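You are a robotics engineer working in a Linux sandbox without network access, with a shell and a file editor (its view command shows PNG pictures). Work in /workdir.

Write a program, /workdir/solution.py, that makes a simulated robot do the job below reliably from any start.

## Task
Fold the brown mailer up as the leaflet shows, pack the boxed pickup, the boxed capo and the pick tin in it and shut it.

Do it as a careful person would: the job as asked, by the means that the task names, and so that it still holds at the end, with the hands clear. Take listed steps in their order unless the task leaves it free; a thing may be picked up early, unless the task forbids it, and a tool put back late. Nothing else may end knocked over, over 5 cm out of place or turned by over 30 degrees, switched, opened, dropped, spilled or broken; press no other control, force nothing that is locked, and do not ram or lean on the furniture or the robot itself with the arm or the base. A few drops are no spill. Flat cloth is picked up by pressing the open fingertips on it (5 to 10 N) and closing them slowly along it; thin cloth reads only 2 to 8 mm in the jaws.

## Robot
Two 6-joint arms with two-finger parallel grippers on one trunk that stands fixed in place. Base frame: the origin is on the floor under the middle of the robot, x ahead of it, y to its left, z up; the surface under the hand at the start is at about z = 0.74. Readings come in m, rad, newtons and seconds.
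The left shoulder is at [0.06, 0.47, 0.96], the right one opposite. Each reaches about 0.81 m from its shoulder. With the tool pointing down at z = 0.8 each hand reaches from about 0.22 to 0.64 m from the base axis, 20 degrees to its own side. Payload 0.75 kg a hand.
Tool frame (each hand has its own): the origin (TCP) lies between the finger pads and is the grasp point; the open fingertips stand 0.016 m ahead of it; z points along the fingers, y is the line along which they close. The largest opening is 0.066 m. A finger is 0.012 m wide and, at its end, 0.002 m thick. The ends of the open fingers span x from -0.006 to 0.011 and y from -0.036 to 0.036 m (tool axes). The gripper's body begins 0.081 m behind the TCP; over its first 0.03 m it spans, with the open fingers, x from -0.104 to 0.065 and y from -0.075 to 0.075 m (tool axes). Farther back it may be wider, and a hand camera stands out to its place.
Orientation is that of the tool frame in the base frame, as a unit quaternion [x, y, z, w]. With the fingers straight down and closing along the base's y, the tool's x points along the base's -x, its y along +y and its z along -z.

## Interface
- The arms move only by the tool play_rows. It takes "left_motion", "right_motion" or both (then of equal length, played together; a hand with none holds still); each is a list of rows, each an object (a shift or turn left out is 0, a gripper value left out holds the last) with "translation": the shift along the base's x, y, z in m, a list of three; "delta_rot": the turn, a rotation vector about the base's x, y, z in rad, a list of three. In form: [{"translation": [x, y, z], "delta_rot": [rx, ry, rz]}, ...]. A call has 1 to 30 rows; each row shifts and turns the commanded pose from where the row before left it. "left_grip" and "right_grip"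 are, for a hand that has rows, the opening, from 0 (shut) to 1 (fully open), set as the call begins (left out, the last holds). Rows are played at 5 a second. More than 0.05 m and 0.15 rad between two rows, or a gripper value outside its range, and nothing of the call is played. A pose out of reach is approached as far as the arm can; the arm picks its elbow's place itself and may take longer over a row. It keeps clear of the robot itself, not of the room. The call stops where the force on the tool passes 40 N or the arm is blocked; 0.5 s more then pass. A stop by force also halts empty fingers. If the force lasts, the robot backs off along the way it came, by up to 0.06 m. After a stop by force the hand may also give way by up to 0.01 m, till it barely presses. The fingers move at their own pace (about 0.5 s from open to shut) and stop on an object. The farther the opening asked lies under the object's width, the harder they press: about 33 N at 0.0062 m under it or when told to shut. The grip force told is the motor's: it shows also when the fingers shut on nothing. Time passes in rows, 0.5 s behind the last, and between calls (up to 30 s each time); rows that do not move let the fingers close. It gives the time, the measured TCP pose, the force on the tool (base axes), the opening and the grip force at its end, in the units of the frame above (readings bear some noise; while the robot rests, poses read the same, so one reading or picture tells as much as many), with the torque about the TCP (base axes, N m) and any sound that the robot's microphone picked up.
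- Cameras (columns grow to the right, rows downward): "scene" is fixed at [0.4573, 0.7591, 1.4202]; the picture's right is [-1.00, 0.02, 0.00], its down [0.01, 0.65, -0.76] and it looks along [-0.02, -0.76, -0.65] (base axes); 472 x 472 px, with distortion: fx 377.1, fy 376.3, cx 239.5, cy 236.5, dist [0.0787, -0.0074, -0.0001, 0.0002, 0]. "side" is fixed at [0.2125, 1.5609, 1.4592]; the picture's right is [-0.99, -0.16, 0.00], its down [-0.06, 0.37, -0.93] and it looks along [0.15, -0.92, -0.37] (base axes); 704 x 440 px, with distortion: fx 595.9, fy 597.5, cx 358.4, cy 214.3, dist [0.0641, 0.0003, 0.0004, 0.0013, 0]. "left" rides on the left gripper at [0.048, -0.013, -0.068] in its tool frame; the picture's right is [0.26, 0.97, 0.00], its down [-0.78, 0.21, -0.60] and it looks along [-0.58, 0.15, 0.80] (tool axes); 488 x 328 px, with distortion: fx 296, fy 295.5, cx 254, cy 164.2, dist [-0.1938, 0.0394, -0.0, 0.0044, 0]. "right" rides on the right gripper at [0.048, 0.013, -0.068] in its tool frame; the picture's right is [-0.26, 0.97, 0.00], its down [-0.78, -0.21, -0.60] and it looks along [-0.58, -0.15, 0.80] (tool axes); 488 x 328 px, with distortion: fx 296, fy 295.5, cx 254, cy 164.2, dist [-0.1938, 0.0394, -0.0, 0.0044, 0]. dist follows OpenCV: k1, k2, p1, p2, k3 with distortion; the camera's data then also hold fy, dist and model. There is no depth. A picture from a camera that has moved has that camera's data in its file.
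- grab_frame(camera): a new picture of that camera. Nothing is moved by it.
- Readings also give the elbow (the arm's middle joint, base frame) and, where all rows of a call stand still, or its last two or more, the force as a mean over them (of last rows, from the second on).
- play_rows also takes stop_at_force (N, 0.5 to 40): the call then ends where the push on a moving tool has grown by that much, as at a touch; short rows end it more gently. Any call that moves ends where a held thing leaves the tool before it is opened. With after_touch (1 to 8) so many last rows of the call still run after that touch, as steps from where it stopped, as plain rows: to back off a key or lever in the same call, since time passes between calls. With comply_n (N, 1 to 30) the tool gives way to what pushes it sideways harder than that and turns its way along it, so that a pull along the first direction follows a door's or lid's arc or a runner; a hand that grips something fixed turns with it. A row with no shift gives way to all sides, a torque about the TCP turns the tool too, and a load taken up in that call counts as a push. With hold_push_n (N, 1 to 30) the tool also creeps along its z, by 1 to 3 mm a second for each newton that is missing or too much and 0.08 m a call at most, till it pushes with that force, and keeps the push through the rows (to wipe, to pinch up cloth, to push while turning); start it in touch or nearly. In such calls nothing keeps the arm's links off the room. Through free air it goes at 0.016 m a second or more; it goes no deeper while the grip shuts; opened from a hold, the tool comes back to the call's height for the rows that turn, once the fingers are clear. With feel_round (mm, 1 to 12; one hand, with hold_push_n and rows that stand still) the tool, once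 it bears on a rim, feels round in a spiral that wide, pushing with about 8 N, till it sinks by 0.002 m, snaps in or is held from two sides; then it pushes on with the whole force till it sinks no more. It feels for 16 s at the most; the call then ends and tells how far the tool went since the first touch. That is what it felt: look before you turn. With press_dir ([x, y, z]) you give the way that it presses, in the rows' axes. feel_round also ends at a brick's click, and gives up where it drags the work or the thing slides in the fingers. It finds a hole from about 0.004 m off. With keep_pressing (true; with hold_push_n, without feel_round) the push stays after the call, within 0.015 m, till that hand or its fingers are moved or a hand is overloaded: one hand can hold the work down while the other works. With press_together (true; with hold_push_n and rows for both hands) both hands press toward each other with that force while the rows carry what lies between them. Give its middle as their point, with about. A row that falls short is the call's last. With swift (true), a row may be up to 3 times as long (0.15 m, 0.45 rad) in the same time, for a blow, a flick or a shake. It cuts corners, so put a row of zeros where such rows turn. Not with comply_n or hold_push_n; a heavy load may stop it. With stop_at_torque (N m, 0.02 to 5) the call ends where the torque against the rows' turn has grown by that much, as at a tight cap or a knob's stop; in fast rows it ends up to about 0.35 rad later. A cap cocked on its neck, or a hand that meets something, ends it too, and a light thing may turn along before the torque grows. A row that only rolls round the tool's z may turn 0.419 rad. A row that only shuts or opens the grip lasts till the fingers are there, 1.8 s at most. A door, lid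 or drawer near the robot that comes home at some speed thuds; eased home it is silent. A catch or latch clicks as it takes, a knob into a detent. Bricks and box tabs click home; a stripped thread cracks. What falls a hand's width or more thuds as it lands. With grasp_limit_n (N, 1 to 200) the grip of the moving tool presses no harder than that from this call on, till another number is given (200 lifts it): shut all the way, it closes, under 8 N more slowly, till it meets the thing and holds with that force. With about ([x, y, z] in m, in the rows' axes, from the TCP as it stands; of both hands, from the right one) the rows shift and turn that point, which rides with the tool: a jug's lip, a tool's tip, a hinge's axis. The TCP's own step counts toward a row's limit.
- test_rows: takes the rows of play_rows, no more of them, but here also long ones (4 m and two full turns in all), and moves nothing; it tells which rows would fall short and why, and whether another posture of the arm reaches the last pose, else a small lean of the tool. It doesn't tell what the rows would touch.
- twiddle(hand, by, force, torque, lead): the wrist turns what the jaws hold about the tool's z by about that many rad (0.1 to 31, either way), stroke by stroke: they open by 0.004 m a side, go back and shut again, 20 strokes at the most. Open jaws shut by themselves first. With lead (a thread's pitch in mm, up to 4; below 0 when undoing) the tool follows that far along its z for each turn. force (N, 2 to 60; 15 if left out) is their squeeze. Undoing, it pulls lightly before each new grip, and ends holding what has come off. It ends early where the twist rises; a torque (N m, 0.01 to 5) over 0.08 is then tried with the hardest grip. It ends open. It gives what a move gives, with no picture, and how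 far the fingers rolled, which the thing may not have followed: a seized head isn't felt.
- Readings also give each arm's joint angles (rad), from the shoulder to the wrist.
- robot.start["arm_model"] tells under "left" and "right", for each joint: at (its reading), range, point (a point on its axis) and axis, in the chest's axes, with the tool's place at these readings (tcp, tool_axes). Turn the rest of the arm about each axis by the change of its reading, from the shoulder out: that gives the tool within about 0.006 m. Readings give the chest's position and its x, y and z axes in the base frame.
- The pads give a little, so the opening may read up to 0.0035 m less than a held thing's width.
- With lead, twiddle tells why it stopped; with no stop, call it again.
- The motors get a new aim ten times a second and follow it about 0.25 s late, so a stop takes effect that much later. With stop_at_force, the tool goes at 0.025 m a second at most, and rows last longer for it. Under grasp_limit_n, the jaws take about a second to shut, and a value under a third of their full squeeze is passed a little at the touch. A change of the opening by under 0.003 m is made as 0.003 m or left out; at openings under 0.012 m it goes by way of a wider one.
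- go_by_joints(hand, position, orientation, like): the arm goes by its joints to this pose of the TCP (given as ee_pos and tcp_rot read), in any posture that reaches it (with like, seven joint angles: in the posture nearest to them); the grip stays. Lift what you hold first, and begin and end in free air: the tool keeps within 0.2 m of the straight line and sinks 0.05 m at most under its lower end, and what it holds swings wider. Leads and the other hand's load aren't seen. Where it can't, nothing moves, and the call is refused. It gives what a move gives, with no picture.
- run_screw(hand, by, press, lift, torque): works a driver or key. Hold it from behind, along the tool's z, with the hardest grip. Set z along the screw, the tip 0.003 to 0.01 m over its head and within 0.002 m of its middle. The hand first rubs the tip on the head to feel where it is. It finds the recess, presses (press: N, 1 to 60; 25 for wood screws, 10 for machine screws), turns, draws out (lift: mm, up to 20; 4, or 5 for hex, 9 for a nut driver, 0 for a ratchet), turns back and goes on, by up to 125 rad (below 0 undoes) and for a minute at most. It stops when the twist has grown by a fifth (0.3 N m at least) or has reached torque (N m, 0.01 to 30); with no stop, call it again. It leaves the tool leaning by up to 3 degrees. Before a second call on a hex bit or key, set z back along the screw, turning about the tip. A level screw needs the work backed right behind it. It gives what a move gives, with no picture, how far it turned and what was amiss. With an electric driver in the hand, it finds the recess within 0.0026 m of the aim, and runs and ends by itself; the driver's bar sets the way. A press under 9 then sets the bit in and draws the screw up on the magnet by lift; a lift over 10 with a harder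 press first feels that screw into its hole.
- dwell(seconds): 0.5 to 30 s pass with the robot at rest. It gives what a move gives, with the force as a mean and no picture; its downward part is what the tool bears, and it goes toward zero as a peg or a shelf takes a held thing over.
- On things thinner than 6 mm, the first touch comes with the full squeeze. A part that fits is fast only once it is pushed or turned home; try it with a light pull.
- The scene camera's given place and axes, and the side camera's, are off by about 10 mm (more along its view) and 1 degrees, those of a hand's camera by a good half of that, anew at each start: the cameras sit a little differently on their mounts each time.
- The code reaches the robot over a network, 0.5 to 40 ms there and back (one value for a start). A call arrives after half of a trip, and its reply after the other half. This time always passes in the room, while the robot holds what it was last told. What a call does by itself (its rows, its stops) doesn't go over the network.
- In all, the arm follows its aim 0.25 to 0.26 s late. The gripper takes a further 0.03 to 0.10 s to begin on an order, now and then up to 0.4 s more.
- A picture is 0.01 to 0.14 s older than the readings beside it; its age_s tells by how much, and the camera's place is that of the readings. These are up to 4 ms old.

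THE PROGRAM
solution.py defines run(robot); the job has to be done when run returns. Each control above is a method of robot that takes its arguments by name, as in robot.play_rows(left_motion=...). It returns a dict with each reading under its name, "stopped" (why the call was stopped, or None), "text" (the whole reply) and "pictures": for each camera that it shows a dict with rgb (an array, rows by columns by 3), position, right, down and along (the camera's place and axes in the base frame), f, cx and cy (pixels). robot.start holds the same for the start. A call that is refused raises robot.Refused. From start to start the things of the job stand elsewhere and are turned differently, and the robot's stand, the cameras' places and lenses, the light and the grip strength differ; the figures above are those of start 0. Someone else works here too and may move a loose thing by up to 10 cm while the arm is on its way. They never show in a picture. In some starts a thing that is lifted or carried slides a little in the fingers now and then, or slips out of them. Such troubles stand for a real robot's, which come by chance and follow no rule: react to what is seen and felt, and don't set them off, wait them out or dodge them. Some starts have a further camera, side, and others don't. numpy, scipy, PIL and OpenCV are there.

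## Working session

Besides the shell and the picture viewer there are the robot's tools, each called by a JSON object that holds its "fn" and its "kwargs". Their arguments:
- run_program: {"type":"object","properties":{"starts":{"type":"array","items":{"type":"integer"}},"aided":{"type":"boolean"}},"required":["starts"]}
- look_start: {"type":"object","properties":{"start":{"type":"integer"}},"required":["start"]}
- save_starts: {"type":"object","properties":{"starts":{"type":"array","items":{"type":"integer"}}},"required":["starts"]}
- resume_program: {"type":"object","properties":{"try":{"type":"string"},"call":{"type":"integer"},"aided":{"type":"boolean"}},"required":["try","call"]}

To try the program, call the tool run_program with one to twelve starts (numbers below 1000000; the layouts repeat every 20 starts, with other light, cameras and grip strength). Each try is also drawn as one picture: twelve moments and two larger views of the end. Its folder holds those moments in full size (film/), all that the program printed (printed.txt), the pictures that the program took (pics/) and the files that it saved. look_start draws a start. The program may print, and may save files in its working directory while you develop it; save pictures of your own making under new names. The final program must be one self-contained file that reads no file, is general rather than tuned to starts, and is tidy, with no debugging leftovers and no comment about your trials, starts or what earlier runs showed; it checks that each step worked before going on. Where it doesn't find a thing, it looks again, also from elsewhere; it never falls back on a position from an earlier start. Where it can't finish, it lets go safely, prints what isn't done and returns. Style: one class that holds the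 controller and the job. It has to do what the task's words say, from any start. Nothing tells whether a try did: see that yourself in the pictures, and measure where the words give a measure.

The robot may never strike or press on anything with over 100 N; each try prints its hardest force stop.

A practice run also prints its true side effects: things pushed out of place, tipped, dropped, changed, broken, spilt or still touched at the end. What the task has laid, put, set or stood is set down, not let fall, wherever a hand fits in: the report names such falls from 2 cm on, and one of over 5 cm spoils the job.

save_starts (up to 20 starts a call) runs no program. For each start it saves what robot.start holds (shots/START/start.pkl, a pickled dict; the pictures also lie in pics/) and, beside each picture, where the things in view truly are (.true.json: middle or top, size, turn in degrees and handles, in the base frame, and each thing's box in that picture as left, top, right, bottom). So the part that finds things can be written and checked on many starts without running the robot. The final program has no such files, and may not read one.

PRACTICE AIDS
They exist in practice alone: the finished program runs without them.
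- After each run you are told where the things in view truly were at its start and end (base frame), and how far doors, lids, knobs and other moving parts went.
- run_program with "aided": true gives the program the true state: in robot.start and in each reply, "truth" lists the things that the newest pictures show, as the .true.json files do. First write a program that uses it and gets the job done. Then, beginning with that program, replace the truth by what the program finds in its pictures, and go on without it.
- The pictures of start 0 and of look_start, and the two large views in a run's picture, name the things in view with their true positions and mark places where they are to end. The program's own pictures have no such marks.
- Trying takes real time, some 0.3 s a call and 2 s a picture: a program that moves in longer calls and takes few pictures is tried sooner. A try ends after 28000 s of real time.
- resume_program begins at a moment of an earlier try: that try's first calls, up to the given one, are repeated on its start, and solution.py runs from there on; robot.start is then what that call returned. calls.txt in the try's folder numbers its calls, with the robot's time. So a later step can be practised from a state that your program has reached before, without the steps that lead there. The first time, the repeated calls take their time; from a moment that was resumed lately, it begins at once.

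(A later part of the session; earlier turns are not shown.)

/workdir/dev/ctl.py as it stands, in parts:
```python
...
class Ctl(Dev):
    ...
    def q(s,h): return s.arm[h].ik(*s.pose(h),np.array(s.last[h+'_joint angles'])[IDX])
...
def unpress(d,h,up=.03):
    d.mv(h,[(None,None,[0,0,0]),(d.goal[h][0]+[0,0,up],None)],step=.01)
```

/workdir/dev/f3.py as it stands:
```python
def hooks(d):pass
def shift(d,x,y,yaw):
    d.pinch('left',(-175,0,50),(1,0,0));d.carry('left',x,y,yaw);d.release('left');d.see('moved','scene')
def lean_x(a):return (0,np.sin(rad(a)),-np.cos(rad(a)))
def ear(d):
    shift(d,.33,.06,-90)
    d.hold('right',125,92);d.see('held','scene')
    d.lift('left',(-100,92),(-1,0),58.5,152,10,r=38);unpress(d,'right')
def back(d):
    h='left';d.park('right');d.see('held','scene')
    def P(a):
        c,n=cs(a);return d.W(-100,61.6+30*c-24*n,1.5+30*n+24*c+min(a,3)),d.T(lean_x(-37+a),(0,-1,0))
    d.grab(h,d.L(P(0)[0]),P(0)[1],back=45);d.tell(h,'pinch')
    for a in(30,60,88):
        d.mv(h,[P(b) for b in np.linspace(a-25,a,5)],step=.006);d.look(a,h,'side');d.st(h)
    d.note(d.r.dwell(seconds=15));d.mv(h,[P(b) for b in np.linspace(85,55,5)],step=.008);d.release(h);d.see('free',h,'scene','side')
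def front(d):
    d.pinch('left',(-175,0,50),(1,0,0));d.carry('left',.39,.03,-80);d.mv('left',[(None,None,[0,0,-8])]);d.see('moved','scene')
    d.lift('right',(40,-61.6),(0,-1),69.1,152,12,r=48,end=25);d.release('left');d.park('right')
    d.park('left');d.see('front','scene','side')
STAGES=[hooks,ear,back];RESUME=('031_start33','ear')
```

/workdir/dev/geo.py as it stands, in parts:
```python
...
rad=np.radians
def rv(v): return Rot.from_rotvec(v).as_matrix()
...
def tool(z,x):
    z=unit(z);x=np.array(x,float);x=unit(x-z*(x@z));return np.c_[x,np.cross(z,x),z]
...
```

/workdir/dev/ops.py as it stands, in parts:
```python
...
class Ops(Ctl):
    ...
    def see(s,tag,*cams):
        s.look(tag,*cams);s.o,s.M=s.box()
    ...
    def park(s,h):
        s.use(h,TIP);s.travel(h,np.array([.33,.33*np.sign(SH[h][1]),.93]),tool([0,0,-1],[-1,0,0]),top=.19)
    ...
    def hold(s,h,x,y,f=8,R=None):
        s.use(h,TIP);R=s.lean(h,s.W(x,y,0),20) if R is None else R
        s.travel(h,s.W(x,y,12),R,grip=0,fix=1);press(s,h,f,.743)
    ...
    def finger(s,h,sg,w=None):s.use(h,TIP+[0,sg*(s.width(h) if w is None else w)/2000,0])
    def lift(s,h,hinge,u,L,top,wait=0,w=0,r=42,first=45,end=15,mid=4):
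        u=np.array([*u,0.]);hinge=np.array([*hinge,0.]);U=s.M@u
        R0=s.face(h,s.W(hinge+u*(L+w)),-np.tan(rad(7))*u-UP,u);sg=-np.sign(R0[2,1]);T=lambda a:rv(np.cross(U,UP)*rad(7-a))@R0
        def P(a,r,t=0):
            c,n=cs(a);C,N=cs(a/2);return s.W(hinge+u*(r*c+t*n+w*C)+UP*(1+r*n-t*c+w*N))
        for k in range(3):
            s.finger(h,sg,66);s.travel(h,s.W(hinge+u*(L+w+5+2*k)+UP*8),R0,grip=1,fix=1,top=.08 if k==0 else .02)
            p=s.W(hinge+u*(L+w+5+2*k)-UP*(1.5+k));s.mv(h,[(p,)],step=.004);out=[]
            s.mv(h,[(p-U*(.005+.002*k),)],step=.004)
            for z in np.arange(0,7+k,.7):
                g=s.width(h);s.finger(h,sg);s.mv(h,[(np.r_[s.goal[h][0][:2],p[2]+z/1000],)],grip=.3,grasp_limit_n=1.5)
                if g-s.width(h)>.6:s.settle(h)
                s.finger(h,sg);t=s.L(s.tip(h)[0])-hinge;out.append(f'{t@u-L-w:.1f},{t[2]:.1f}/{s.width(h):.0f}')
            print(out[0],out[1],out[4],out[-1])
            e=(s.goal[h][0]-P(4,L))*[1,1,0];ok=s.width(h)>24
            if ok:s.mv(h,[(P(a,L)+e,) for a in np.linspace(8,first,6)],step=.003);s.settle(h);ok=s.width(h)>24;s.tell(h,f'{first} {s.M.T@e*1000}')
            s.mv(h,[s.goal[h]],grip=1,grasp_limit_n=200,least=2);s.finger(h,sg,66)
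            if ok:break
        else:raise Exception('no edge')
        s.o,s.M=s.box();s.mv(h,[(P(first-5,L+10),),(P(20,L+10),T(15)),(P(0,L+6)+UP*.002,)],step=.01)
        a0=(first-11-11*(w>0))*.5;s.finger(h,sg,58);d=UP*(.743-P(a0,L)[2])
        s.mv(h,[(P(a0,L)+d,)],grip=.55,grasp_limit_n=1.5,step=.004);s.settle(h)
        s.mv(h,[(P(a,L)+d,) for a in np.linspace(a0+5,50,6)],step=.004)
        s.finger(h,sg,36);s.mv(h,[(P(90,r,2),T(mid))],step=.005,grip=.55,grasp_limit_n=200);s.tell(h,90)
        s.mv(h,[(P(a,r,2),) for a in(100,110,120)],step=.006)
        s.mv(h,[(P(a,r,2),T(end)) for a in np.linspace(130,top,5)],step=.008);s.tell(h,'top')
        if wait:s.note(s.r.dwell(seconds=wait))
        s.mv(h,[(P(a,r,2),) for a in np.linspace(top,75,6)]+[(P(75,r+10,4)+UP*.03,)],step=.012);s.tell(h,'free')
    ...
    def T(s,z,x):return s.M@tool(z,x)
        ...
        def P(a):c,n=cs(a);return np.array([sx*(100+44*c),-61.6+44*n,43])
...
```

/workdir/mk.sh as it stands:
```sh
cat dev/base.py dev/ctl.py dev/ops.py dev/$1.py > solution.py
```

```bash
cd /workdir && sed -i "s/h='left';d.park('right');d.see('held','scene')/h='left';d.park('right');d.see('held','scene');shift(d,.345,.05,-68)/" dev/f3.py; sh mk.sh f3; time python3 dev/dry.py 33
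```

```text
33 ok 20 {} [('right', array([2.13, 1.1 ]), array([1.1 , 0.05, 0.43])), ('left', array([1.17, 0.68]), array([1.67, 1.05, 2.45]))]
real	0m0.643s
user	0m0.794s
sys	0m0.044s
```

{"fn": "resume_program", "kwargs": {"try": "031_start33", "call": 195, "aided": true}}

```text
start 33: the program ran to its end; ended at 319 s after 33 calls; force stops 0; side effects: none; picture: runs/032_start33/film.png
truly, at the start (base frame, m): brown mailer middle [0.318, 0.037, 0.741], turned -68.0 degrees; boxed pickup middle [0.357, -0.29, 0.76], turned -87.0 degrees; brown mailer inside top [0.321, 0.038, 0.743], turned -68.0 degrees; boxed capo middle [0.511, -0.283, 0.758], turned -87.0 degrees; pick tin middle [0.434, -0.286, 0.757], turned -87.0 degrees; brown mailer back wall middle [0.407, 0.073, 0.741], turned to -0.0 degrees (shut 90.0, open 0.0); brown mailer front wall middle [0.229, 0.001, 0.741], turned to 0.0 degrees (shut 90.0, open 0.0); brown mailer right outer wall middle [0.369, -0.091, 0.741], turned to 0.0 degrees (shut 90.0, open 0.0); brown mailer right back ear middle [0.453, -0.046, 0.741], turned to 0.0 degrees (shut 90.0, open 0.0); brown mailer left back ear middle [0.358, 0.19, 0.741], turned to 0.0 degrees (shut 90.0, open 0.0); brown mailer left outer wall middle [0.266, 0.165, 0.741], turned to 0.0 degrees (shut 90.0, open 0.0); brown mailer lid middle [0.495, 0.108, 0.741], turned to -0.0 degrees (shut 90.0, open 0.0); brown mailer right wall top middle [0.383, -0.126, 0.741], turned to 0.0 degrees (shut 90.0, open 0.0); brown mailer right front ear middle [0.277, -0.117, 0.741], turned to -0.0 degrees (shut 90.0, open 0.0); red goods board middle [0.432, -0.287, 0.744], turned -87.0 degrees; brown mailer left front ear middle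 [0.182, 0.12, 0.741], turned to -0.0 degrees (shut 90.0, open 0.0)
truly, at the end (base frame, m): brown mailer middle [0.34, 0.053, 0.742], turned -69.0 degrees; boxed pickup middle [0.357, -0.29, 0.76], turned -87.0 degrees; brown mailer inside top [0.344, 0.055, 0.743], turned -69.0 degrees; boxed capo middle [0.511, -0.283, 0.758], turned -87.0 degrees; pick tin middle [0.434, -0.286, 0.757], turned -87.0 degrees; brown mailer left back ear middle [0.369, 0.171, 0.784], turned to 90.0 degrees (shut 90.0, open 0.0); brown mailer left inner wall middle [0.277, 0.218, 0.782], turned to 4.4 degrees (shut 90.0, open 0.0); brown mailer left lid wing middle [0.447, 0.22, 0.826], turned to 0.0 degrees (shut 90.0, open 0.0); brown mailer left outer wall middle [0.291, 0.182, 0.742], turned to 0.0 degrees (shut 90.0, open 0.0); brown mailer left wall top middle [0.279, 0.215, 0.745], turned to 80.4 degrees (shut 90.0, open 0.0); brown mailer back wall middle [0.422, 0.084, 0.764], turned to 40.8 degrees (shut 90.0, open 0.0); brown mailer lid middle [0.489, 0.11, 0.826], turned to 0.1 degrees (shut 90.0, open 0.0); brown mailer left front ear middle [0.206, 0.139, 0.742], turned to 0.0 degrees (shut 90.0, open 0.0); brown mailer front wall middle [0.251, 0.019, 0.742], turned to 1.1 degrees (shut 90.0, open 0.0); brown mailer tuck flap middle [0.553, 0.134, 0.885], turned to -0.0 degrees (shut 90.0, open 0.0); red goods board middle [0.432, -0.287, 0.744], turned -87.0 degrees
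truly, parts that move: brown mailer back wall turns from 90 (shut) to 0 (open) degrees: -0 at the start, -0.3 to 84 on the way, 40.8 at the end; brown mailer front wall turns from 90 (shut) to 0 (open) degrees: 0 at the start, 0 to 2.4 on the way, 1.1 at the end; brown mailer right outer wall turns from 90 (shut) to 0 (open) degrees: 0 at the start, 0 to 0.3 on the way, 0.1 at the end; brown mailer right back ear turns from 90 (shut) to 0 (open) degrees: 0 at the start, 0 to 0.1 on the way, -0 at the end; brown mailer left back ear turns from 90 (shut) to 0 (open) degrees: 0 at the start, 0 to 153.8 on the way, 90 at the end; brown mailer left outer wall turns from 90 (shut) to 0 (open) degrees: 0 at the start, 0 to 0.5 on the way, 0 at the end; brown mailer lid turns from 90 (shut) to 0 (open) degrees: -0 at the start, -0 to 0.1 on the way, 0.1 at the end; brown mailer right wall top turns from 90 (shut) to 0 (open) degrees: 0 at the start, 0 to 80.5 on the way, 76 at the end
held [0.334, 0.06, 0.742] -90.0 0 lbe=92 liw=4 lwt=80
moved [0.345, 0.053, 0.742] -69.0 0 liw=4 lwt=81 lbe=92 riw=5
pinch w 2 32.7  [0.345, 0.054, 0.742] -69.0 0 lbe=90 liw=4 lwt=80
30 [0.343, 0.053, 0.744] -69.0 2 lbe=90 bw=25 liw=4 lwt=80 fw=2
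 l [-100.1   77.8   40.5] err [-0.8  0.4  0.2] F [12.  8. -2.]
60 [0.342, 0.053, 0.743] -69.0 2 lbe=90 liw=4 lwt=80 bw=55 fw=2
 l [-100.    59.2   43. ] err [-1.1  0.6  0.5] F [2. 2. 4.]
88 [0.342, 0.052, 0.742] -69.0 0 lbe=90 liw=4 lwt=80 bw=84 fw=1
 l [-100.3   42.    34.9] err [-0.4  0.2 -0.4] F [-10.   1.   5.]
free [0.34, 0.053, 0.742] -69.0 0 lbe=90 liw=4 lwt=80 bw=41 fw=1
CHECK back 228
```

```bash
cd /workdir && python3 - <<'E'
s=open('dev/f3.py').read()
a=s.index('def front')
s=s[:a]+'''def front(d):
    shift(d,.39,.03,-80)
    d.hold('left',-62,-12,18,R=d.T([.2,-.05,-1],[-1,0,0]));d.see('held','scene')
    d.lift('right',(72,-61.6),(0,-1),69.1,154,12,r=48,end=25);unpress(d,'left',.1);d.park('right')
    d.park('left');d.see('front','scene','side')
STAGES=[hooks,ear,back,front];RESUME=('032_start33','back')
'''
open('dev/f3.py','w').write(s)
s=open('dev/ops.py').read()
s=s.replace("e=(s.goal[h][0]-P(4,L))*[1,1,0];ok","e=(s.goal[h][0]-P(4,L))*[1,1,0]-U*.0015;ok")
open('dev/ops.py','w').write(s)
E
sh mk.sh f3; time python3 dev/dry.py 33
```

```text
33 ok 47 {('front289', 'lift231'): (29, 'house', 'f-'), ('front289', 'lift232'): (29, 'house', 'f+'), ('front289', 'lift233'): (9, 'house', 'house'), ('front289', 'lift235'): (9, 'house', 'house'), ('front289', 'unpress158'): (14, 'house', 'rail'), ('front289', 'park194'): (22, 'house', 'rail')} [('left', array([1.6, 0.6]), array([1.13, 0.23, 1.21])), ('right', array([1.25, 0.66]), array([1.15, 0.53, 0.77]))]
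real	0m2.088s
user	0m2.167s
sys	0m0.063s
```

```bash
cd /workdir && sed -i "s/first=45,end=15,mid=4)/first=45,end=15,mid=4,roll=0)/; s/-np.tan(rad(7))\*u-UP,u);sg/-np.tan(rad(7))*u-UP,u,roll);sg/" dev/ops.py && sed -i "s/r=48,end=25)/r=48,end=25,roll=2.4)/" dev/f3.py; sh mk.sh f3; python3 dev/dry.py 33;  sed -i "s/roll=2.4)/roll=-2.4)/" dev/f3.py; sh mk.sh f3; python3 dev/dry.py 33
```

```text
33 ok 47 {('front289', 'lift216'): (28, 'house', 'cam'), ('front289', 'lift218'): (27, 'house', 'cam'), ('front289', 'lift223'): (25, 'house', 'cam'), ('front289', 'lift231'): (18, 'house', 'cam'), ('front289', 'lift232'): (12, 'house', 'cam'), ('front289', 'lift233'): (3, 'house', 'cam'), ('front289', 'lift235'): (3, 'house', 'cam'), ('front289', 'unpress158'): (20, 'house', 'rail'), ('front289', 'park194'): (28, 'house', 'f+')} [('left', array([1.6, 0.6]), array([1.13, 0.23, 1.21])), ('right', array([1.27, 0.62]), array([1.15, 0.48, 2.83]))]
33 ok 47 {('front289', 'lift231'): (29, 'house', 'f-'), ('front289', 'lift232'): (29, 'house', 'f+'), ('front289', 'lift233'): (9, 'house', 'house'), ('front289', 'lift235'): (9, 'house', 'house'), ('front289', 'unpress158'): (14, 'house', 'rail'), ('front289', 'park194'): (22, 'house', 'rail')} [('left', array([1.6, 0.6]), array([1.13, 0.23, 1.21])), ('right', array([1.25, 0.66]), array([1.15, 0.53, 0.77]))]
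```

```bash
cd /workdir && sed -i "s/roll=-2.4)/roll=2.4)/; s/d.hold('left',-62,-12,18,R=d.T(\[.2,-.05,-1\],\[-1,0,0\]))/d.hold('left',-62,-12,18,R=d.T([.2,0,-1],[0,-1,0]))/; s/(72,-61.6)/(82,-61.6)/" dev/f3.py; sh mk.sh f3; python3 dev/dry.py 33
```

```text
33 ok 47 {} [('left', array([1.59, 0.63]), array([1.13, 0.2 , 1.21])), ('right', array([1.32, 0.6 ]), array([1.15, 0.49, 2.83]))]
```

{"fn": "resume_program", "kwargs": {"try": "032_start33", "call": 228, "aided": true}}

```text
start 33: the program crashed; ended at 418 s after 82 calls; force stops 0; side effects: order box is still touched; picture: runs/033_start33/film.png
truly, at the start (base frame, m): brown mailer middle [0.318, 0.037, 0.741], turned -68.0 degrees; boxed pickup middle [0.357, -0.29, 0.76], turned -87.0 degrees; brown mailer inside top [0.321, 0.038, 0.743], turned -68.0 degrees; boxed capo middle [0.511, -0.283, 0.758], turned -87.0 degrees; pick tin middle [0.434, -0.286, 0.757], turned -87.0 degrees; brown mailer back wall middle [0.407, 0.073, 0.741], turned to -0.0 degrees (shut 90.0, open 0.0); brown mailer front wall middle [0.229, 0.001, 0.741], turned to 0.0 degrees (shut 90.0, open 0.0); brown mailer right outer wall middle [0.369, -0.091, 0.741], turned to 0.0 degrees (shut 90.0, open 0.0); brown mailer right back ear middle [0.453, -0.046, 0.741], turned to 0.0 degrees (shut 90.0, open 0.0); brown mailer left back ear middle [0.358, 0.19, 0.741], turned to 0.0 degrees (shut 90.0, open 0.0); brown mailer left outer wall middle [0.266, 0.165, 0.741], turned to 0.0 degrees (shut 90.0, open 0.0); brown mailer lid middle [0.495, 0.108, 0.741], turned to -0.0 degrees (shut 90.0, open 0.0); brown mailer right wall top middle [0.383, -0.126, 0.741], turned to 0.0 degrees (shut 90.0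, open 0.0); brown mailer right front ear middle [0.277, -0.117, 0.741], turned to -0.0 degrees (shut 90.0, open 0.0); red goods board middle [0.432, -0.287, 0.744], turned -87.0 degrees; brown mailer left front ear middle [0.182, 0.12, 0.741], turned to -0.0 degrees (shut 90.0, open 0.0)
truly, at the end (base frame, m): brown mailer middle [0.393, 0.04, 0.741], turned -76.0 degrees; boxed pickup middle [0.357, -0.29, 0.76], turned -87.0 degrees; brown mailer inside top [0.397, 0.041, 0.743], turned -76.0 degrees; boxed capo middle [0.511, -0.283, 0.758], turned -87.0 degrees; pick tin middle [0.434, -0.286, 0.757], turned -87.0 degrees; brown mailer right front ear middle [0.331, -0.106, 0.742], turned to 0.3 degrees (shut 90.0, open 0.0); brown mailer left outer wall middle [0.36, 0.174, 0.742], turned to 0.4 degrees (shut 90.0, open 0.0); brown mailer front wall middle [0.3, 0.018, 0.742], turned to 0.9 degrees (shut 90.0, open 0.0); brown mailer left back ear middle [0.436, 0.154, 0.784], turned to 90.0 degrees (shut 90.0, open 0.0); brown mailer left front ear middle [0.27, 0.142, 0.742], turned to 0.0 degrees (shut 90.0, open 0.0); brown mailer left wall top middle [0.351, 0.208, 0.745], turned to 80.3 degrees (shut 90.0, open 0.0); brown mailer left inner wall middle [0.351, 0.212, 0.783], turned to 4.4 degrees (shut 90.0, open 0.0); brown mailer back wall middle [0.478, 0.062, 0.764], turned to 39.7 degrees (shut 90.0, open 0.0); brown mailer right outer wall middle [0.426, -0.094, 0.742], turned to 0.0 degrees (shut 90.0, open 0.0); brown mailer right wall top middle [0.434, -0.128, 0.745], turned to 76.0 degrees (shut 90.0, open 0.0); brown mailer right inner wall middle [0.436, -0.134, 0.782], turned to 4.6 degrees (shut 90.0, open 0.0)
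truly, parts that move: brown mailer back wall turns from 90 (shut) to 0 (open) degrees: -0 at the start, -0.3 to 84 on the way, 39.7 at the end; brown mailer front wall turns from 90 (shut) to 0 (open) degrees: 0 at the start, 0 to 2.9 on the way, 0.9 at the end; brown mailer right outer wall turns from 90 (shut) to 0 (open) degrees: 0 at the start, 0 to 0.1 on the way, 0 at the end; brown mailer right back ear turns from 90 (shut) to 0 (open) degrees: 0 at the start, 0 to 0 on the way, 0 at the end; brown mailer left back ear turns from 90 (shut) to 0 (open) degrees: 0 at the start, 0 to 91.6 on the way, 90 at the end; brown mailer left outer wall turns from 90 (shut) to 0 (open) degrees: 0 at the start, 0 to 1.2 on the way, 0.4 at the end; brown mailer lid turns from 90 (shut) to 0 (open) degrees: -0 at the start, -0 to 0.1 on the way, 0.1 at the end; brown mailer right wall top turns from 90 (shut) to 0 (open) degrees: 0 at the start, 0 to 76 on the way, 76 at the end
moved [0.386, 0.034, 0.742] -81.0 0 liw=4 lwt=81 lbe=90 low=1 bw=40 fw=1 riw=5
held [0.387, 0.034, 0.741] -80.0 0 low=1 lbe=90 lwt=80 fw=1 liw=4 bw=40
4.1,1.1/63 4.1,1.2/62 4.0,1.5/62 3.8,3.3/62
45 [0.     3.2175 0.    ] w 20 0.1  [0.387, 0.035, 0.741] -80.0 0 lbe=90 fw=1 lwt=80 liw=4 bw=40 riw=5 rwt=76
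6.9,1.2/64 6.8,1.3/64 0.2,2.2/59 -0.6,3.8/55
45 [0.     6.6914 0.    ] w 20 0.0  [0.389, 0.037, 0.741] -79.0 0 lbe=90 fw=1 lwt=80 liw=4 bw=40 riw=5 rwt=76
-7.0,1.0/24 -7.0,1.0/24 -7.4,1.3/24 -9.5,2.3/23
Traceback (most recent call last):
  File "solution.py", line 268, in run
    f(d);A=d.arm;d.arm=None;d.check(f.__name__);d.arm=A
    ~^^^
  File "solution.py", line 289, in front
    d.lift('right',(82,-61.6),(0,-1),69.1,154,12,r=48,end=25,roll=2.4);unpress(d,'left',.1);d.park('right')
    ~~~~~~^^^^^^^^^^^^^^^^^^^^^^^^^^^^^^^^^^^^^^^^^^^^^^^^^^^^^^^^^^^^
  File "solution.py", line 226, in lift
    else:raise Exception('no edge')
         ^^^^^^^^^^^^^^^^^^^^^^^^^^
Exception: no edge
```

```bash
cd /workdir && python3 dev/sheet.py 033 0:4; python3 dev/trace.py 033 right 14:62 | cut -c1-100;python3 dev/trace.py 033 left 12:14 | cut -c1-100
```

```text
4
14 pic held low=1 lbe=90 lwt=80 fw=1 liw=4 bw=40
15 [  83.4 -101.5   81.8] F [ 8.9 -6.7  1.6] e [  3  -7 -12  -3  -1   6] w 0.0 24.4
16 [  84.8 -137.5    6.1] F [-1.8  0.6  4.1] e [-2 -5  1  1 -6 -2] w 66.0 0.0
17 [  83.1 -135.1    6.8] F [-0.9  0.6 -4.6] e [ -4 -33 -10   1  -1  -1] w 66.0 0.1
18 [  81.7 -133.7    0.9] F [ 2.6 -2.1 10.1] e [-2  2 -8 -9 -1  9] w 66.0 0.2
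19 [  81.7 -133.6    1.2] F [ 10.5 -10.3  12.9] e [-11   5 -14  -4   0   5] w 66.0 0.3
20 [  79.3 -134.8    1. ] F [ 8.3 -9.4 15. ] e [-14   3 -11  -4  -7  12] w 62.8 3.0
21 [  79.2 -134.8    1. ] F [ 8.5 -9.6 14.1] e [-14   3 -10  -4  -8  12] w 62.8 2.7
22 [  79.3 -134.8    1. ] F [ 1.6 -4.1  6. ] e [-13 -11 -11  -7  -5  15] w 62.4 1.7
23 [  80.1 -135.     1.2] F [ 1.9 -3.3 -3.3] e [-12 -28 -10  -9  -7   8] w 62.4 1.7
24 [  80.  -134.8    1.2] F [ 1.7 -3.4 -2.7] e [-13 -29 -11  -5  -3   1] w 62.4 1.0
25 [  80.  -134.9    1.4] F [ 1.1 -3.6 -4.8] e [-13 -31  -9  -6  -5   0] w 62.4 1.4
26 [  80.  -134.7    1.8] F [ 4.1 -4.6 -5. ] e [-13 -32  -9  -5  -5  -3] w 62.4 0.7
27 [  80.1 -134.7    2.3] F [ 3.1 -4.9 -4.1] e [-12 -34  -5  -7 -10  -1] w 62.4 1.4
28 [  79.7 -134.8    2.7] F [ 1.7 -4.4 -5.5] e [-13 -35  -4  -7 -10  -5] w 62.4 1.2
29 [  79.7 -134.7    2.9] F [ 0.2 -1.8 -6.4] e [-13 -36  -4  -7  -9  -5] w 62.4 1.5
30 [  79.8 -134.7    3.2] F [ 0.5 -2.8 -6.7] e [-14 -37  -4  -3  -9  -8] w 62.2 1.2
31 [ 82.2 -88.8  50.1] F [-0.2 -0.3 -7. ] e [ -6 -34 -17   2   7  -9] w 19.6 0.1
32 [ 82.  -88.5  50.5] F [-1.3  0.2 -7.2] e [ -5 -34 -15   2   6  -8] w 19.6 0.1
33 pic  lbe=90 fw=1 lwt=80 liw=4 bw=40 riw=5 rwt=76
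34 [  82.  -111.9   49.4] F [ 0.5 -0.9 -4.7] e [ -4 -33  -9   1  -2  -6] w 66.0 0.1
35 [  83.6 -140.6   16.6] F [-2.2  1.   3.2] e [ 4 -9  2 -7 -2  7] w 66.0 0.1
36 [  84.  -141.2    5.5] F [-1.7  1.9  3.4] e [ 3 -6 -1 -8 -3  8] w 66.0 0.1
37 [  84.8 -140.9    6. ] F [ 0.6  0.2 -7.7] e [  4 -32 -15  -9   0   8] w 66.0 0.0
38 [  82.4 -138.9    1. ] F [12.1 -8.6 15.7] e [  2   7 -12  -3  -7  15] w 66.0 0.0
39 [  82.3 -139.     1. ] F [ 14.  -13.1  16.7] e [-15   8 -15  -4 -14  24] w 66.0 0.5
40 [  82.1 -138.8    1.1] F [ 8.3 -9.5 19. ] e [-16   7 -15  -7 -16  30] w 64.2 4.1
41 [  82.1 -138.8    1.1] F [ 8.6 -9.1 18.4] e [-16   7 -15  -7 -16  30] w 64.2 4.0
42 [  82.2 -138.7    1.2] F [ 8.8 -8.6 10.4] e [-16 -10 -12  -5 -18  27] w 64.0 3.6
43 [  79.3 -134.5    1.8] F [ 1.1 -3.  -4. ] e [ -8 -23 -13  -7  -3   7] w 58.8 1.6
44 [  79.2 -134.6    1.8] F [ 2.1 -1.4 -3.6] e [ -9 -23 -13  -7  -3   7] w 59.0 1.7
45 [  79.2 -134.6    1.9] F [ 0.9 -2.3 -3.3] e [ -9 -24 -12  -7  -2   6] w 59.0 1.8
46 [  79.2 -134.6    2. ] F [ 3.8 -4.5 -3.6] e [ -9 -25 -12  -7  -1   6] w 59.0 1.3
47 [  79.2 -134.6    2.1] F [ 3.9 -4.1 -2.7] e [ -9 -27 -12  -7   0   6] w 59.0 2.0
48 [  79.5 -134.6    2.1] F [ 1.2 -2.5 -5.1] e [ -8 -29 -11  -8  -1   7] w 58.8 0.3
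49 [  79.5 -134.7    2.2] F [ 2.5 -3.5 -5.2] e [ -8 -30 -12  -7   1   5] w 58.8 1.5
50 [  80.8 -134.2    2.7] F [ 0.9 -3.7 -6.5] e [-10 -32 -10  -6  -6   3] w 55.2 1.2
51 [  80.7 -134.2    3. ] F [ 1.7 -2.4 -5.3] e [-10 -31  -9  -6  -6   3] w 55.2 1.6
52 [  80.7 -134.1    3.2] F [ 0.8 -3.3 -4.8] e [-10 -32  -9  -6  -6   3] w 55.2 1.7
53 [  80.7 -134.1    3.4] F [ 0.6 -3.4 -5.7] e [-10 -33  -9  -6  -5   3] w 55.2 1.6
54 [  80.8 -134.1    3.7] F [-0.5 -2.4 -6.6] e [-10 -34 -10  -6  -4   1] w 55.2 0.8
55 [ 82.6 -91.8  49.8] F [-0.1  0.5 -7.9] e [ -5 -33 -17   2   9  -7] w 20.0 0.1
56 [ 82.4 -91.6  50.2] F [-1.9 -0.1 -7.2] e [ -5 -33 -15   2   7  -6] w 20.0 0.0
57 pic  lbe=90 fw=1 lwt=80 liw=4 bw=40 riw=5 rwt=76
58 [  82.  -115.6   48.8] F [ 0.5 -0.3 -6. ] e [ -4 -32 -11  -2  -1  -4] w 65.8 0.1
59 [  82.6 -146.9   18.5] F [-0.9  2.   4.3] e [ 2 -3 -1 -9 -3  8] w 65.8 0.1
60 [  82.8 -146.8    6.5] F [-1.8  1.5  4.4] e [  3  -3  -1 -10  -3  10] w 65.8 0.1
61 [  83.1 -146.3    5.6] F [ 5.3 -3.2  3.2] e [  2  -5 -15  -7   4   8] w 65.8 0.2
12 [-62.3 -10.9   4.7] F [-6.6 -4.6 12.4] e [  3   3  -3   3 -11  -4] w 0.0 26.1
13 [-63.2 -10.2   4.3] F [ 2.7  1.  20.3] e [ -2  28  32 -10  14 -16] w 0.0 26.0
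```

View /workdir/tmp/a.png

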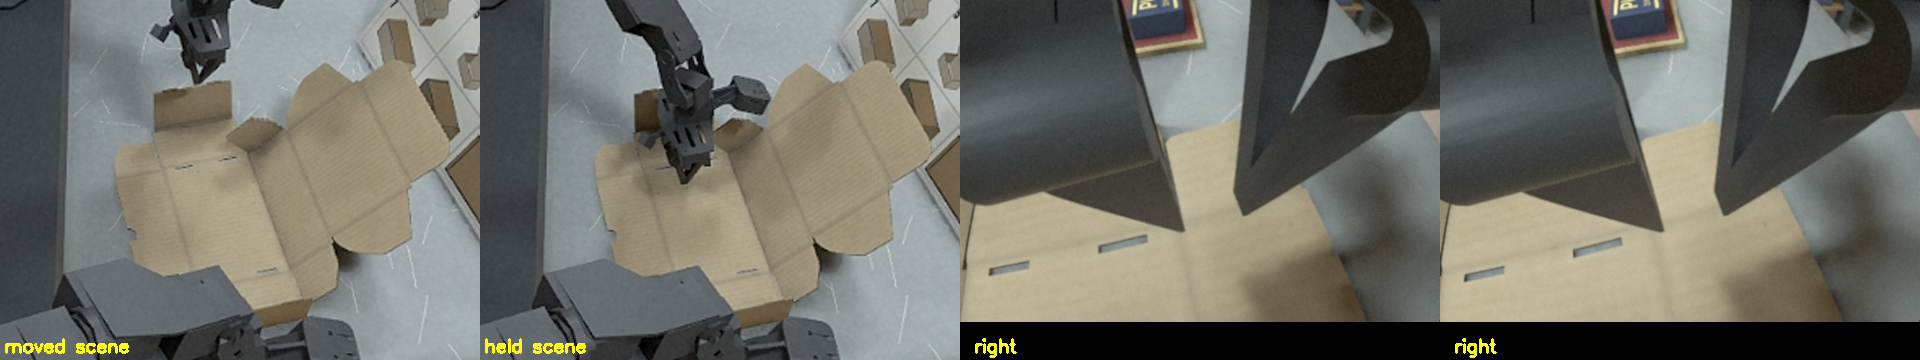

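```bash
cd /workdir && cat > dev/reach.py <<'E'
import sys;sys.path.insert(0,'/workdir/dev')
from geo import *
def cs(a):return np.cos(rad(a)),np.sin(rad(a))
UP=np.array([0,0,1.]);X=np.array([1.,0,0]);Y=np.array([0,1.,0])
CORN=np.array([(x,y,z) for x in(-25,25) for y in(-76,76) for z in(-75,-102)]+[(62,y,z) for y in(-34,34) for z in(-68,-92)]+[(-115,y,z) for y in(-30,30) for z in(-90,-137)]+[(x,y,-220) for x in(-35,35) for y in(-35,35)])-[2.5,0,16]
def joints(h,p,R):
    """p tip (mm, world), R tool; elbow up, wrist pitch >0"""
    w=p-R@[2.5,0,216]-[60,470 if h=='left' else -470,960];r=np.hypot(w[...,0],w[...,1]);d=np.hypot(r,w[...,2]);a,b=305.9,300
    eu=np.arctan2(w[...,2],r)+np.arccos(np.clip((a*a+d*d-b*b)/(2*a*d),-1,1));bend=np.arccos(np.clip((d*d-a*a-b*b)/(2*a*b),-1,1));ef=eu-bend
    u=w*[1,1,0]/r[...,None];f=u*np.cos(ef)[...,None]+UP*np.sin(ef)[...,None];side=np.cross(UP,u);z=R[...,2]
    k=np.cross(f,z);pitch=np.arccos(np.clip((f*z).sum(-1),-1,1));k=k/np.linalg.norm(k,axis=-1)[...,None]
    fr=np.arctan2((np.cross(side,k)*f).sum(-1),(side*k).sum(-1));roll=np.arctan2((np.cross(k,R[...,1])*z).sum(-1),(k*R[...,1]).sum(-1))
    return np.stack([np.arctan2(u[...,1],u[...,0]),rad(78.8)-eu,bend+rad(11.2),fr,pitch,roll],-1)
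def margin(h,poses,B):
    P=np.array([p for p,R in poses],float);R=np.array([R for p,R in poses]);M=Rot.from_rotvec(np.outer(rad(B[:,2]),UP)).as_matrix()
    p=np.einsum('bij,nj->bni',M,P)+np.c_[B[:,:2],np.full(len(B),740)][:,None];T=np.einsum('bij,njk->bnik',M,R);q=joints(h,p,T)
    roll=np.unwrap(q[...,5],axis=1);C=p[:,:,None]+np.einsum('bnij,cj->bnci',T,CORN)
    plat=np.maximum(C[...,0]-180,C[...,2]-833).min(-1)
    m=np.stack([1.22-q[...,1],(q[...,2]-.45)/2,2.2-q[...,4],q[...,4]-.2,3.05-abs(roll),(2.6-abs(q[...,3])),(plat-15)/200],-1).min(1)
    return m
def show(h,poses,xs=(270,310,350,390,430),ys=(0,60,120,180),yaws=range(-140,-25,10)):
    print('      '+'  '.join(f'x={x}'.ljust(len(yaws)) for x in xs),'yaw',yaws)
    for y in ys:
        row=[]
        for x in xs:
            m=margin(h,poses,np.array([(x,y,a) for a in yaws],float));row.append(''.join(str(min(9,int(k.min()*20))) if k.min()>0 else 'sepzrfP'[k.argmin()] for k in m))
        print(f'y={y:<4}'+'  '.join(row))
def turn(pose,point,axis,angles):
    p,R=pose;point=np.array(point,float)
    return [(point+rv(np.array(axis)*rad(a))@(p-point),rv(np.array(axis)*rad(a))@R) for a in angles]
def lx(a):return (0,np.sin(rad(a)),-np.cos(rad(a)))
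if __name__=='__main__':
    for h,g in(('left',-1),('right',1)):
        for cam in(-1,1):
            print(h,'tilt cam',cam);show(h,turn((np.array([g*175,20,35.]),tool(lx(32),Y*cam)),(0,61.6,0),-X,np.linspace(0,70,6)))
        for cam in(-1,1):
            print(h,'over cam',cam);show(h,turn((np.array([g*40,-61.6,48.]),tool(-UP,X*cam)),(0,-61.6,0),-X,np.linspace(-20,52,6)))
E
python3 dev/reach.py
```

```text
left tilt cam -1
      x=270         x=310         x=350         x=390         x=430        yaw range(-140, -25, 10)
y=0   ssss1PPPPPPP  ssss02PPPPPP  sssss230PPPP  ssssss341PPP  sssssss4521P
y=60  szs11PPPPPPP  ssss22PPPPPP  sssss430PPPP  sssss0541PPP  ssssss16521P
y=120 szf01PPPPPPP  ssfz12PPPPPP  sszs0330PPPP  sssss2441PPP  ssssss36521P
y=180 1zff0PPPPPPP  sszf11PPPPPP  sssfz220PPPP  ssszz0341PPP  sssss025521P
left tilt cam 1
      x=270         x=310         x=350         x=390         x=430        yaw range(-140, -25, 10)
y=0   ssssPPPPPPPP  ssssPPPPPPPP  sssssPPPPPPP  ssssss0PPPPP  sssssss1PPPP
y=60  szzPPPPPPPPP  ssssPPPPPPPP  ssss0PPPPPPP  sssss10PPPPP  ssssss21PPPP
y=120 szfPPPPPPPPP  ssfzPPPPPPPP  sszs0PPPPPPP  sssss20PPPPP  ssssss41PPPP
y=180 10ffPPPPPPPP  sszfPPPPPPPP  sssf0PPPPPPP  ssszz10PPPPP  sssss021PPPP
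left over cam -1
      x=270         x=310         x=350         x=390         x=430        yaw range(-140, -25, 10)
y=0   ssssPPPPPPPP  ssssssPPPPPP  sssssssPPPPe  ssssssss010e  sssssssss0ee
y=60  ssPPPPPPPPPP  sssPPPPPPPPP  sssssPPPPPP0  ssssss000123  ssssssss1352
y=120 zPPPPPPPPPPP  0PPPPPPPPPPP  sssPPPPPPPP0  sssss1000123  sssssss23467
y=180 zzPPPPPPPPPP  zzPPPPPPPPPP  0z0PPPPPPPP0  ss0111000123  sssss0233467
left over cam 1
      x=270         x=310         x=350         x=390         x=430        yaw range(-140, -25, 10)
y=0   ssssrrrrrrrr  sssssrrrrrrr  ssssssrrrrrr  ssssssrrrrrr  sssssssrrrrr
y=60  ssPPrrrrrrrr  sssPrrrrrrrr  sssssrrrrrrr  ssssssrrrrrr  sssssssrrrrr
y=120 zPPrrrrrrrrr  0PPPrrrrrrrr  sssPPrrrrrrr  sssssrrrrrrr  ssssssrrrrrr
y=180 zzPrrrrrrrrr  zzPPrrrrrrrr  0z0PPrrrrrrr  ss012rrrrrrr  sssss1rrrrrr
right tilt cam -1
      x=270         x=310         x=350         x=390         x=430        yaw range(-140, -25, 10)
y=0   PPPPPP1sssss  PPPPP20sssss  PPP032ssssss  PP143sssssss  1254ssssssss
y=60  PPPPPPssssss  PPPPP2ssssss  PPP03sssssss  PP14ssssssss  1251ssssssss
y=120 PPPPPPssssss  PPPPPsssssss  PPP0ssssssss  PP11ssssssss  123sssssssss
y=180 PPPPPsssssss  PPPPssssssss  PPP0ssssssss  sP1sssssssss  ssssssssssss
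right tilt cam 1
      x=270         x=310         x=350         x=390         x=430        yaw range(-140, -25, 10)
y=0   PPPPPPPsssss  PPPPPPPsssss  PPPPPPssssss  PPPP0sssssss  PPP1ssssssss
y=60  PPPPPPPsssss  PPPPPPssssss  PPPPPsssssss  PPPPssssssss  PPP1ssssssss
y=120 PPPPPPPsssss  PPPPPsssssss  PPPPPsssssss  PPPPssssssss  PPPsssssssss
y=180 PPPPPPPsssss  PPPPPsssssss  PPPPssssssss  PPPsssssssss  ssssssssssss
right over cam -1
      x=270         x=310         x=350         x=390         x=430        yaw range(-140, -25, 10)
y=0   rrrrrrrsssss  rrrrrrssssss  rrrrrsssssss  rrrrrsssssss  rrrrssssssss
y=60  rrrrrrssssss  rrrrrrssssss  rrrrrsssssss  rrrrrsssssss  rrrrssssssss
y=120 rrrrrrssssss  rrrrrsssssss  rrrrrsssssss  rsrrssssssss  ssrsssssssss
y=180 rssrrsssssss  sssrrsssssss  sssrssssssss  ssrrssssssss  ssrrssssssss
right over cam 1
      x=270         x=310         x=350         x=390         x=430        yaw range(-140, -25, 10)
y=0   PPPPPPPsssss  PPPPPsssssss  PPPPssssssss  010sssssssss  e0ssssssssss
y=60  eePPPsssssss  eePPssssssss  eePsssssssss  eessssssssss  esssssssssss
y=120 eeesssssssss  eessssssssss  esssssssssss  ssssssssssss  ssssssssssss
y=180 esssssssssss  ssssssssssss  ssssssssssss  ssssssssssss  ssssssssssss
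```

```bash
cd /workdir && cat tmp/lay.py | head -40; python3 tmp/lay.py; ls -la tmp/*.png
```

```text
import sys;sys.path.insert(0,'dev')
from vis0 import *
import geo
out=[];names=set()
for s in range(20):
    d,T,o,M=shot(s);names|={k for k in T if not k.startswith('brown')}
    p=d['pictures']['scene']
    X,Y=np.meshgrid(np.arange(.85,.1,-.003),np.arange(.65,-.45,-.003),indexing='ij')
    uv=proj(p,np.stack([X,Y,X*0+.741],-1)).astype(np.float32)
    im=cv2.remap(p['rgb'],uv[...,0],uv[...,1],cv2.INTER_LINEAR)[...,::-1].copy()
    px=lambda P:np.c_[(.65-P[:,1])/.003,(.85-P[:,0])/.003].astype(np.int32)
    for k,t in T.items():
        if k.startswith('brown') or 'size' not in t or 'centre' not in t:continue
        a,b=t['size'][:2];P=np.array([[-a,-b,0],[a,-b,0],[a,b,0],[-a,b,0]])/2@rv([0,0,np.radians(t['yaw'])]).T+t['centre'];cv2.polylines(im,[px(P)],True,(0,255,255))
    for x in(.2,.4,.6):cv2.line(im,tuple(px(np.array([[x,.65]]))[0]),tuple(px(np.array([[x,.62]]))[0]),(255,255,255))
    cv2.line(im,tuple(px(np.array([[.1,0]]))[0]),tuple(px(np.array([[.15,0]]))[0]),(255,255,255))
    cv2.putText(im,str(s),(3,15),0,.5,(0,255,0),1);out.append(im)
cv2.imwrite('tmp/a.png',np.vstack([np.hstack(out[i:i+5]) for i in range(0,20,5)]));print(names)
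{'orange patch cord', 'blue jack plug', 'red goods board', 'pick tin', 'boxed capo', 'orange jack plug', 'boxed pickup'}
-rw-r--r-- 1 agent agent 2552201 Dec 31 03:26 tmp/a.png
-rw-r--r-- 1 agent agent 2773947 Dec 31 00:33 tmp/mosaic.png
-rw-r--r-- 1 agent agent 3237442 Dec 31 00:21 tmp/sc0.png
-rw-r--r-- 1 agent agent 3098074 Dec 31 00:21 tmp/sc12.png
-rw-r--r-- 1 agent agent 1002125 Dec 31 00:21 tmp/sc18.png
-rw-r--r-- 1 agent agent 3161413 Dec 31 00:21 tmp/sc6.png
```

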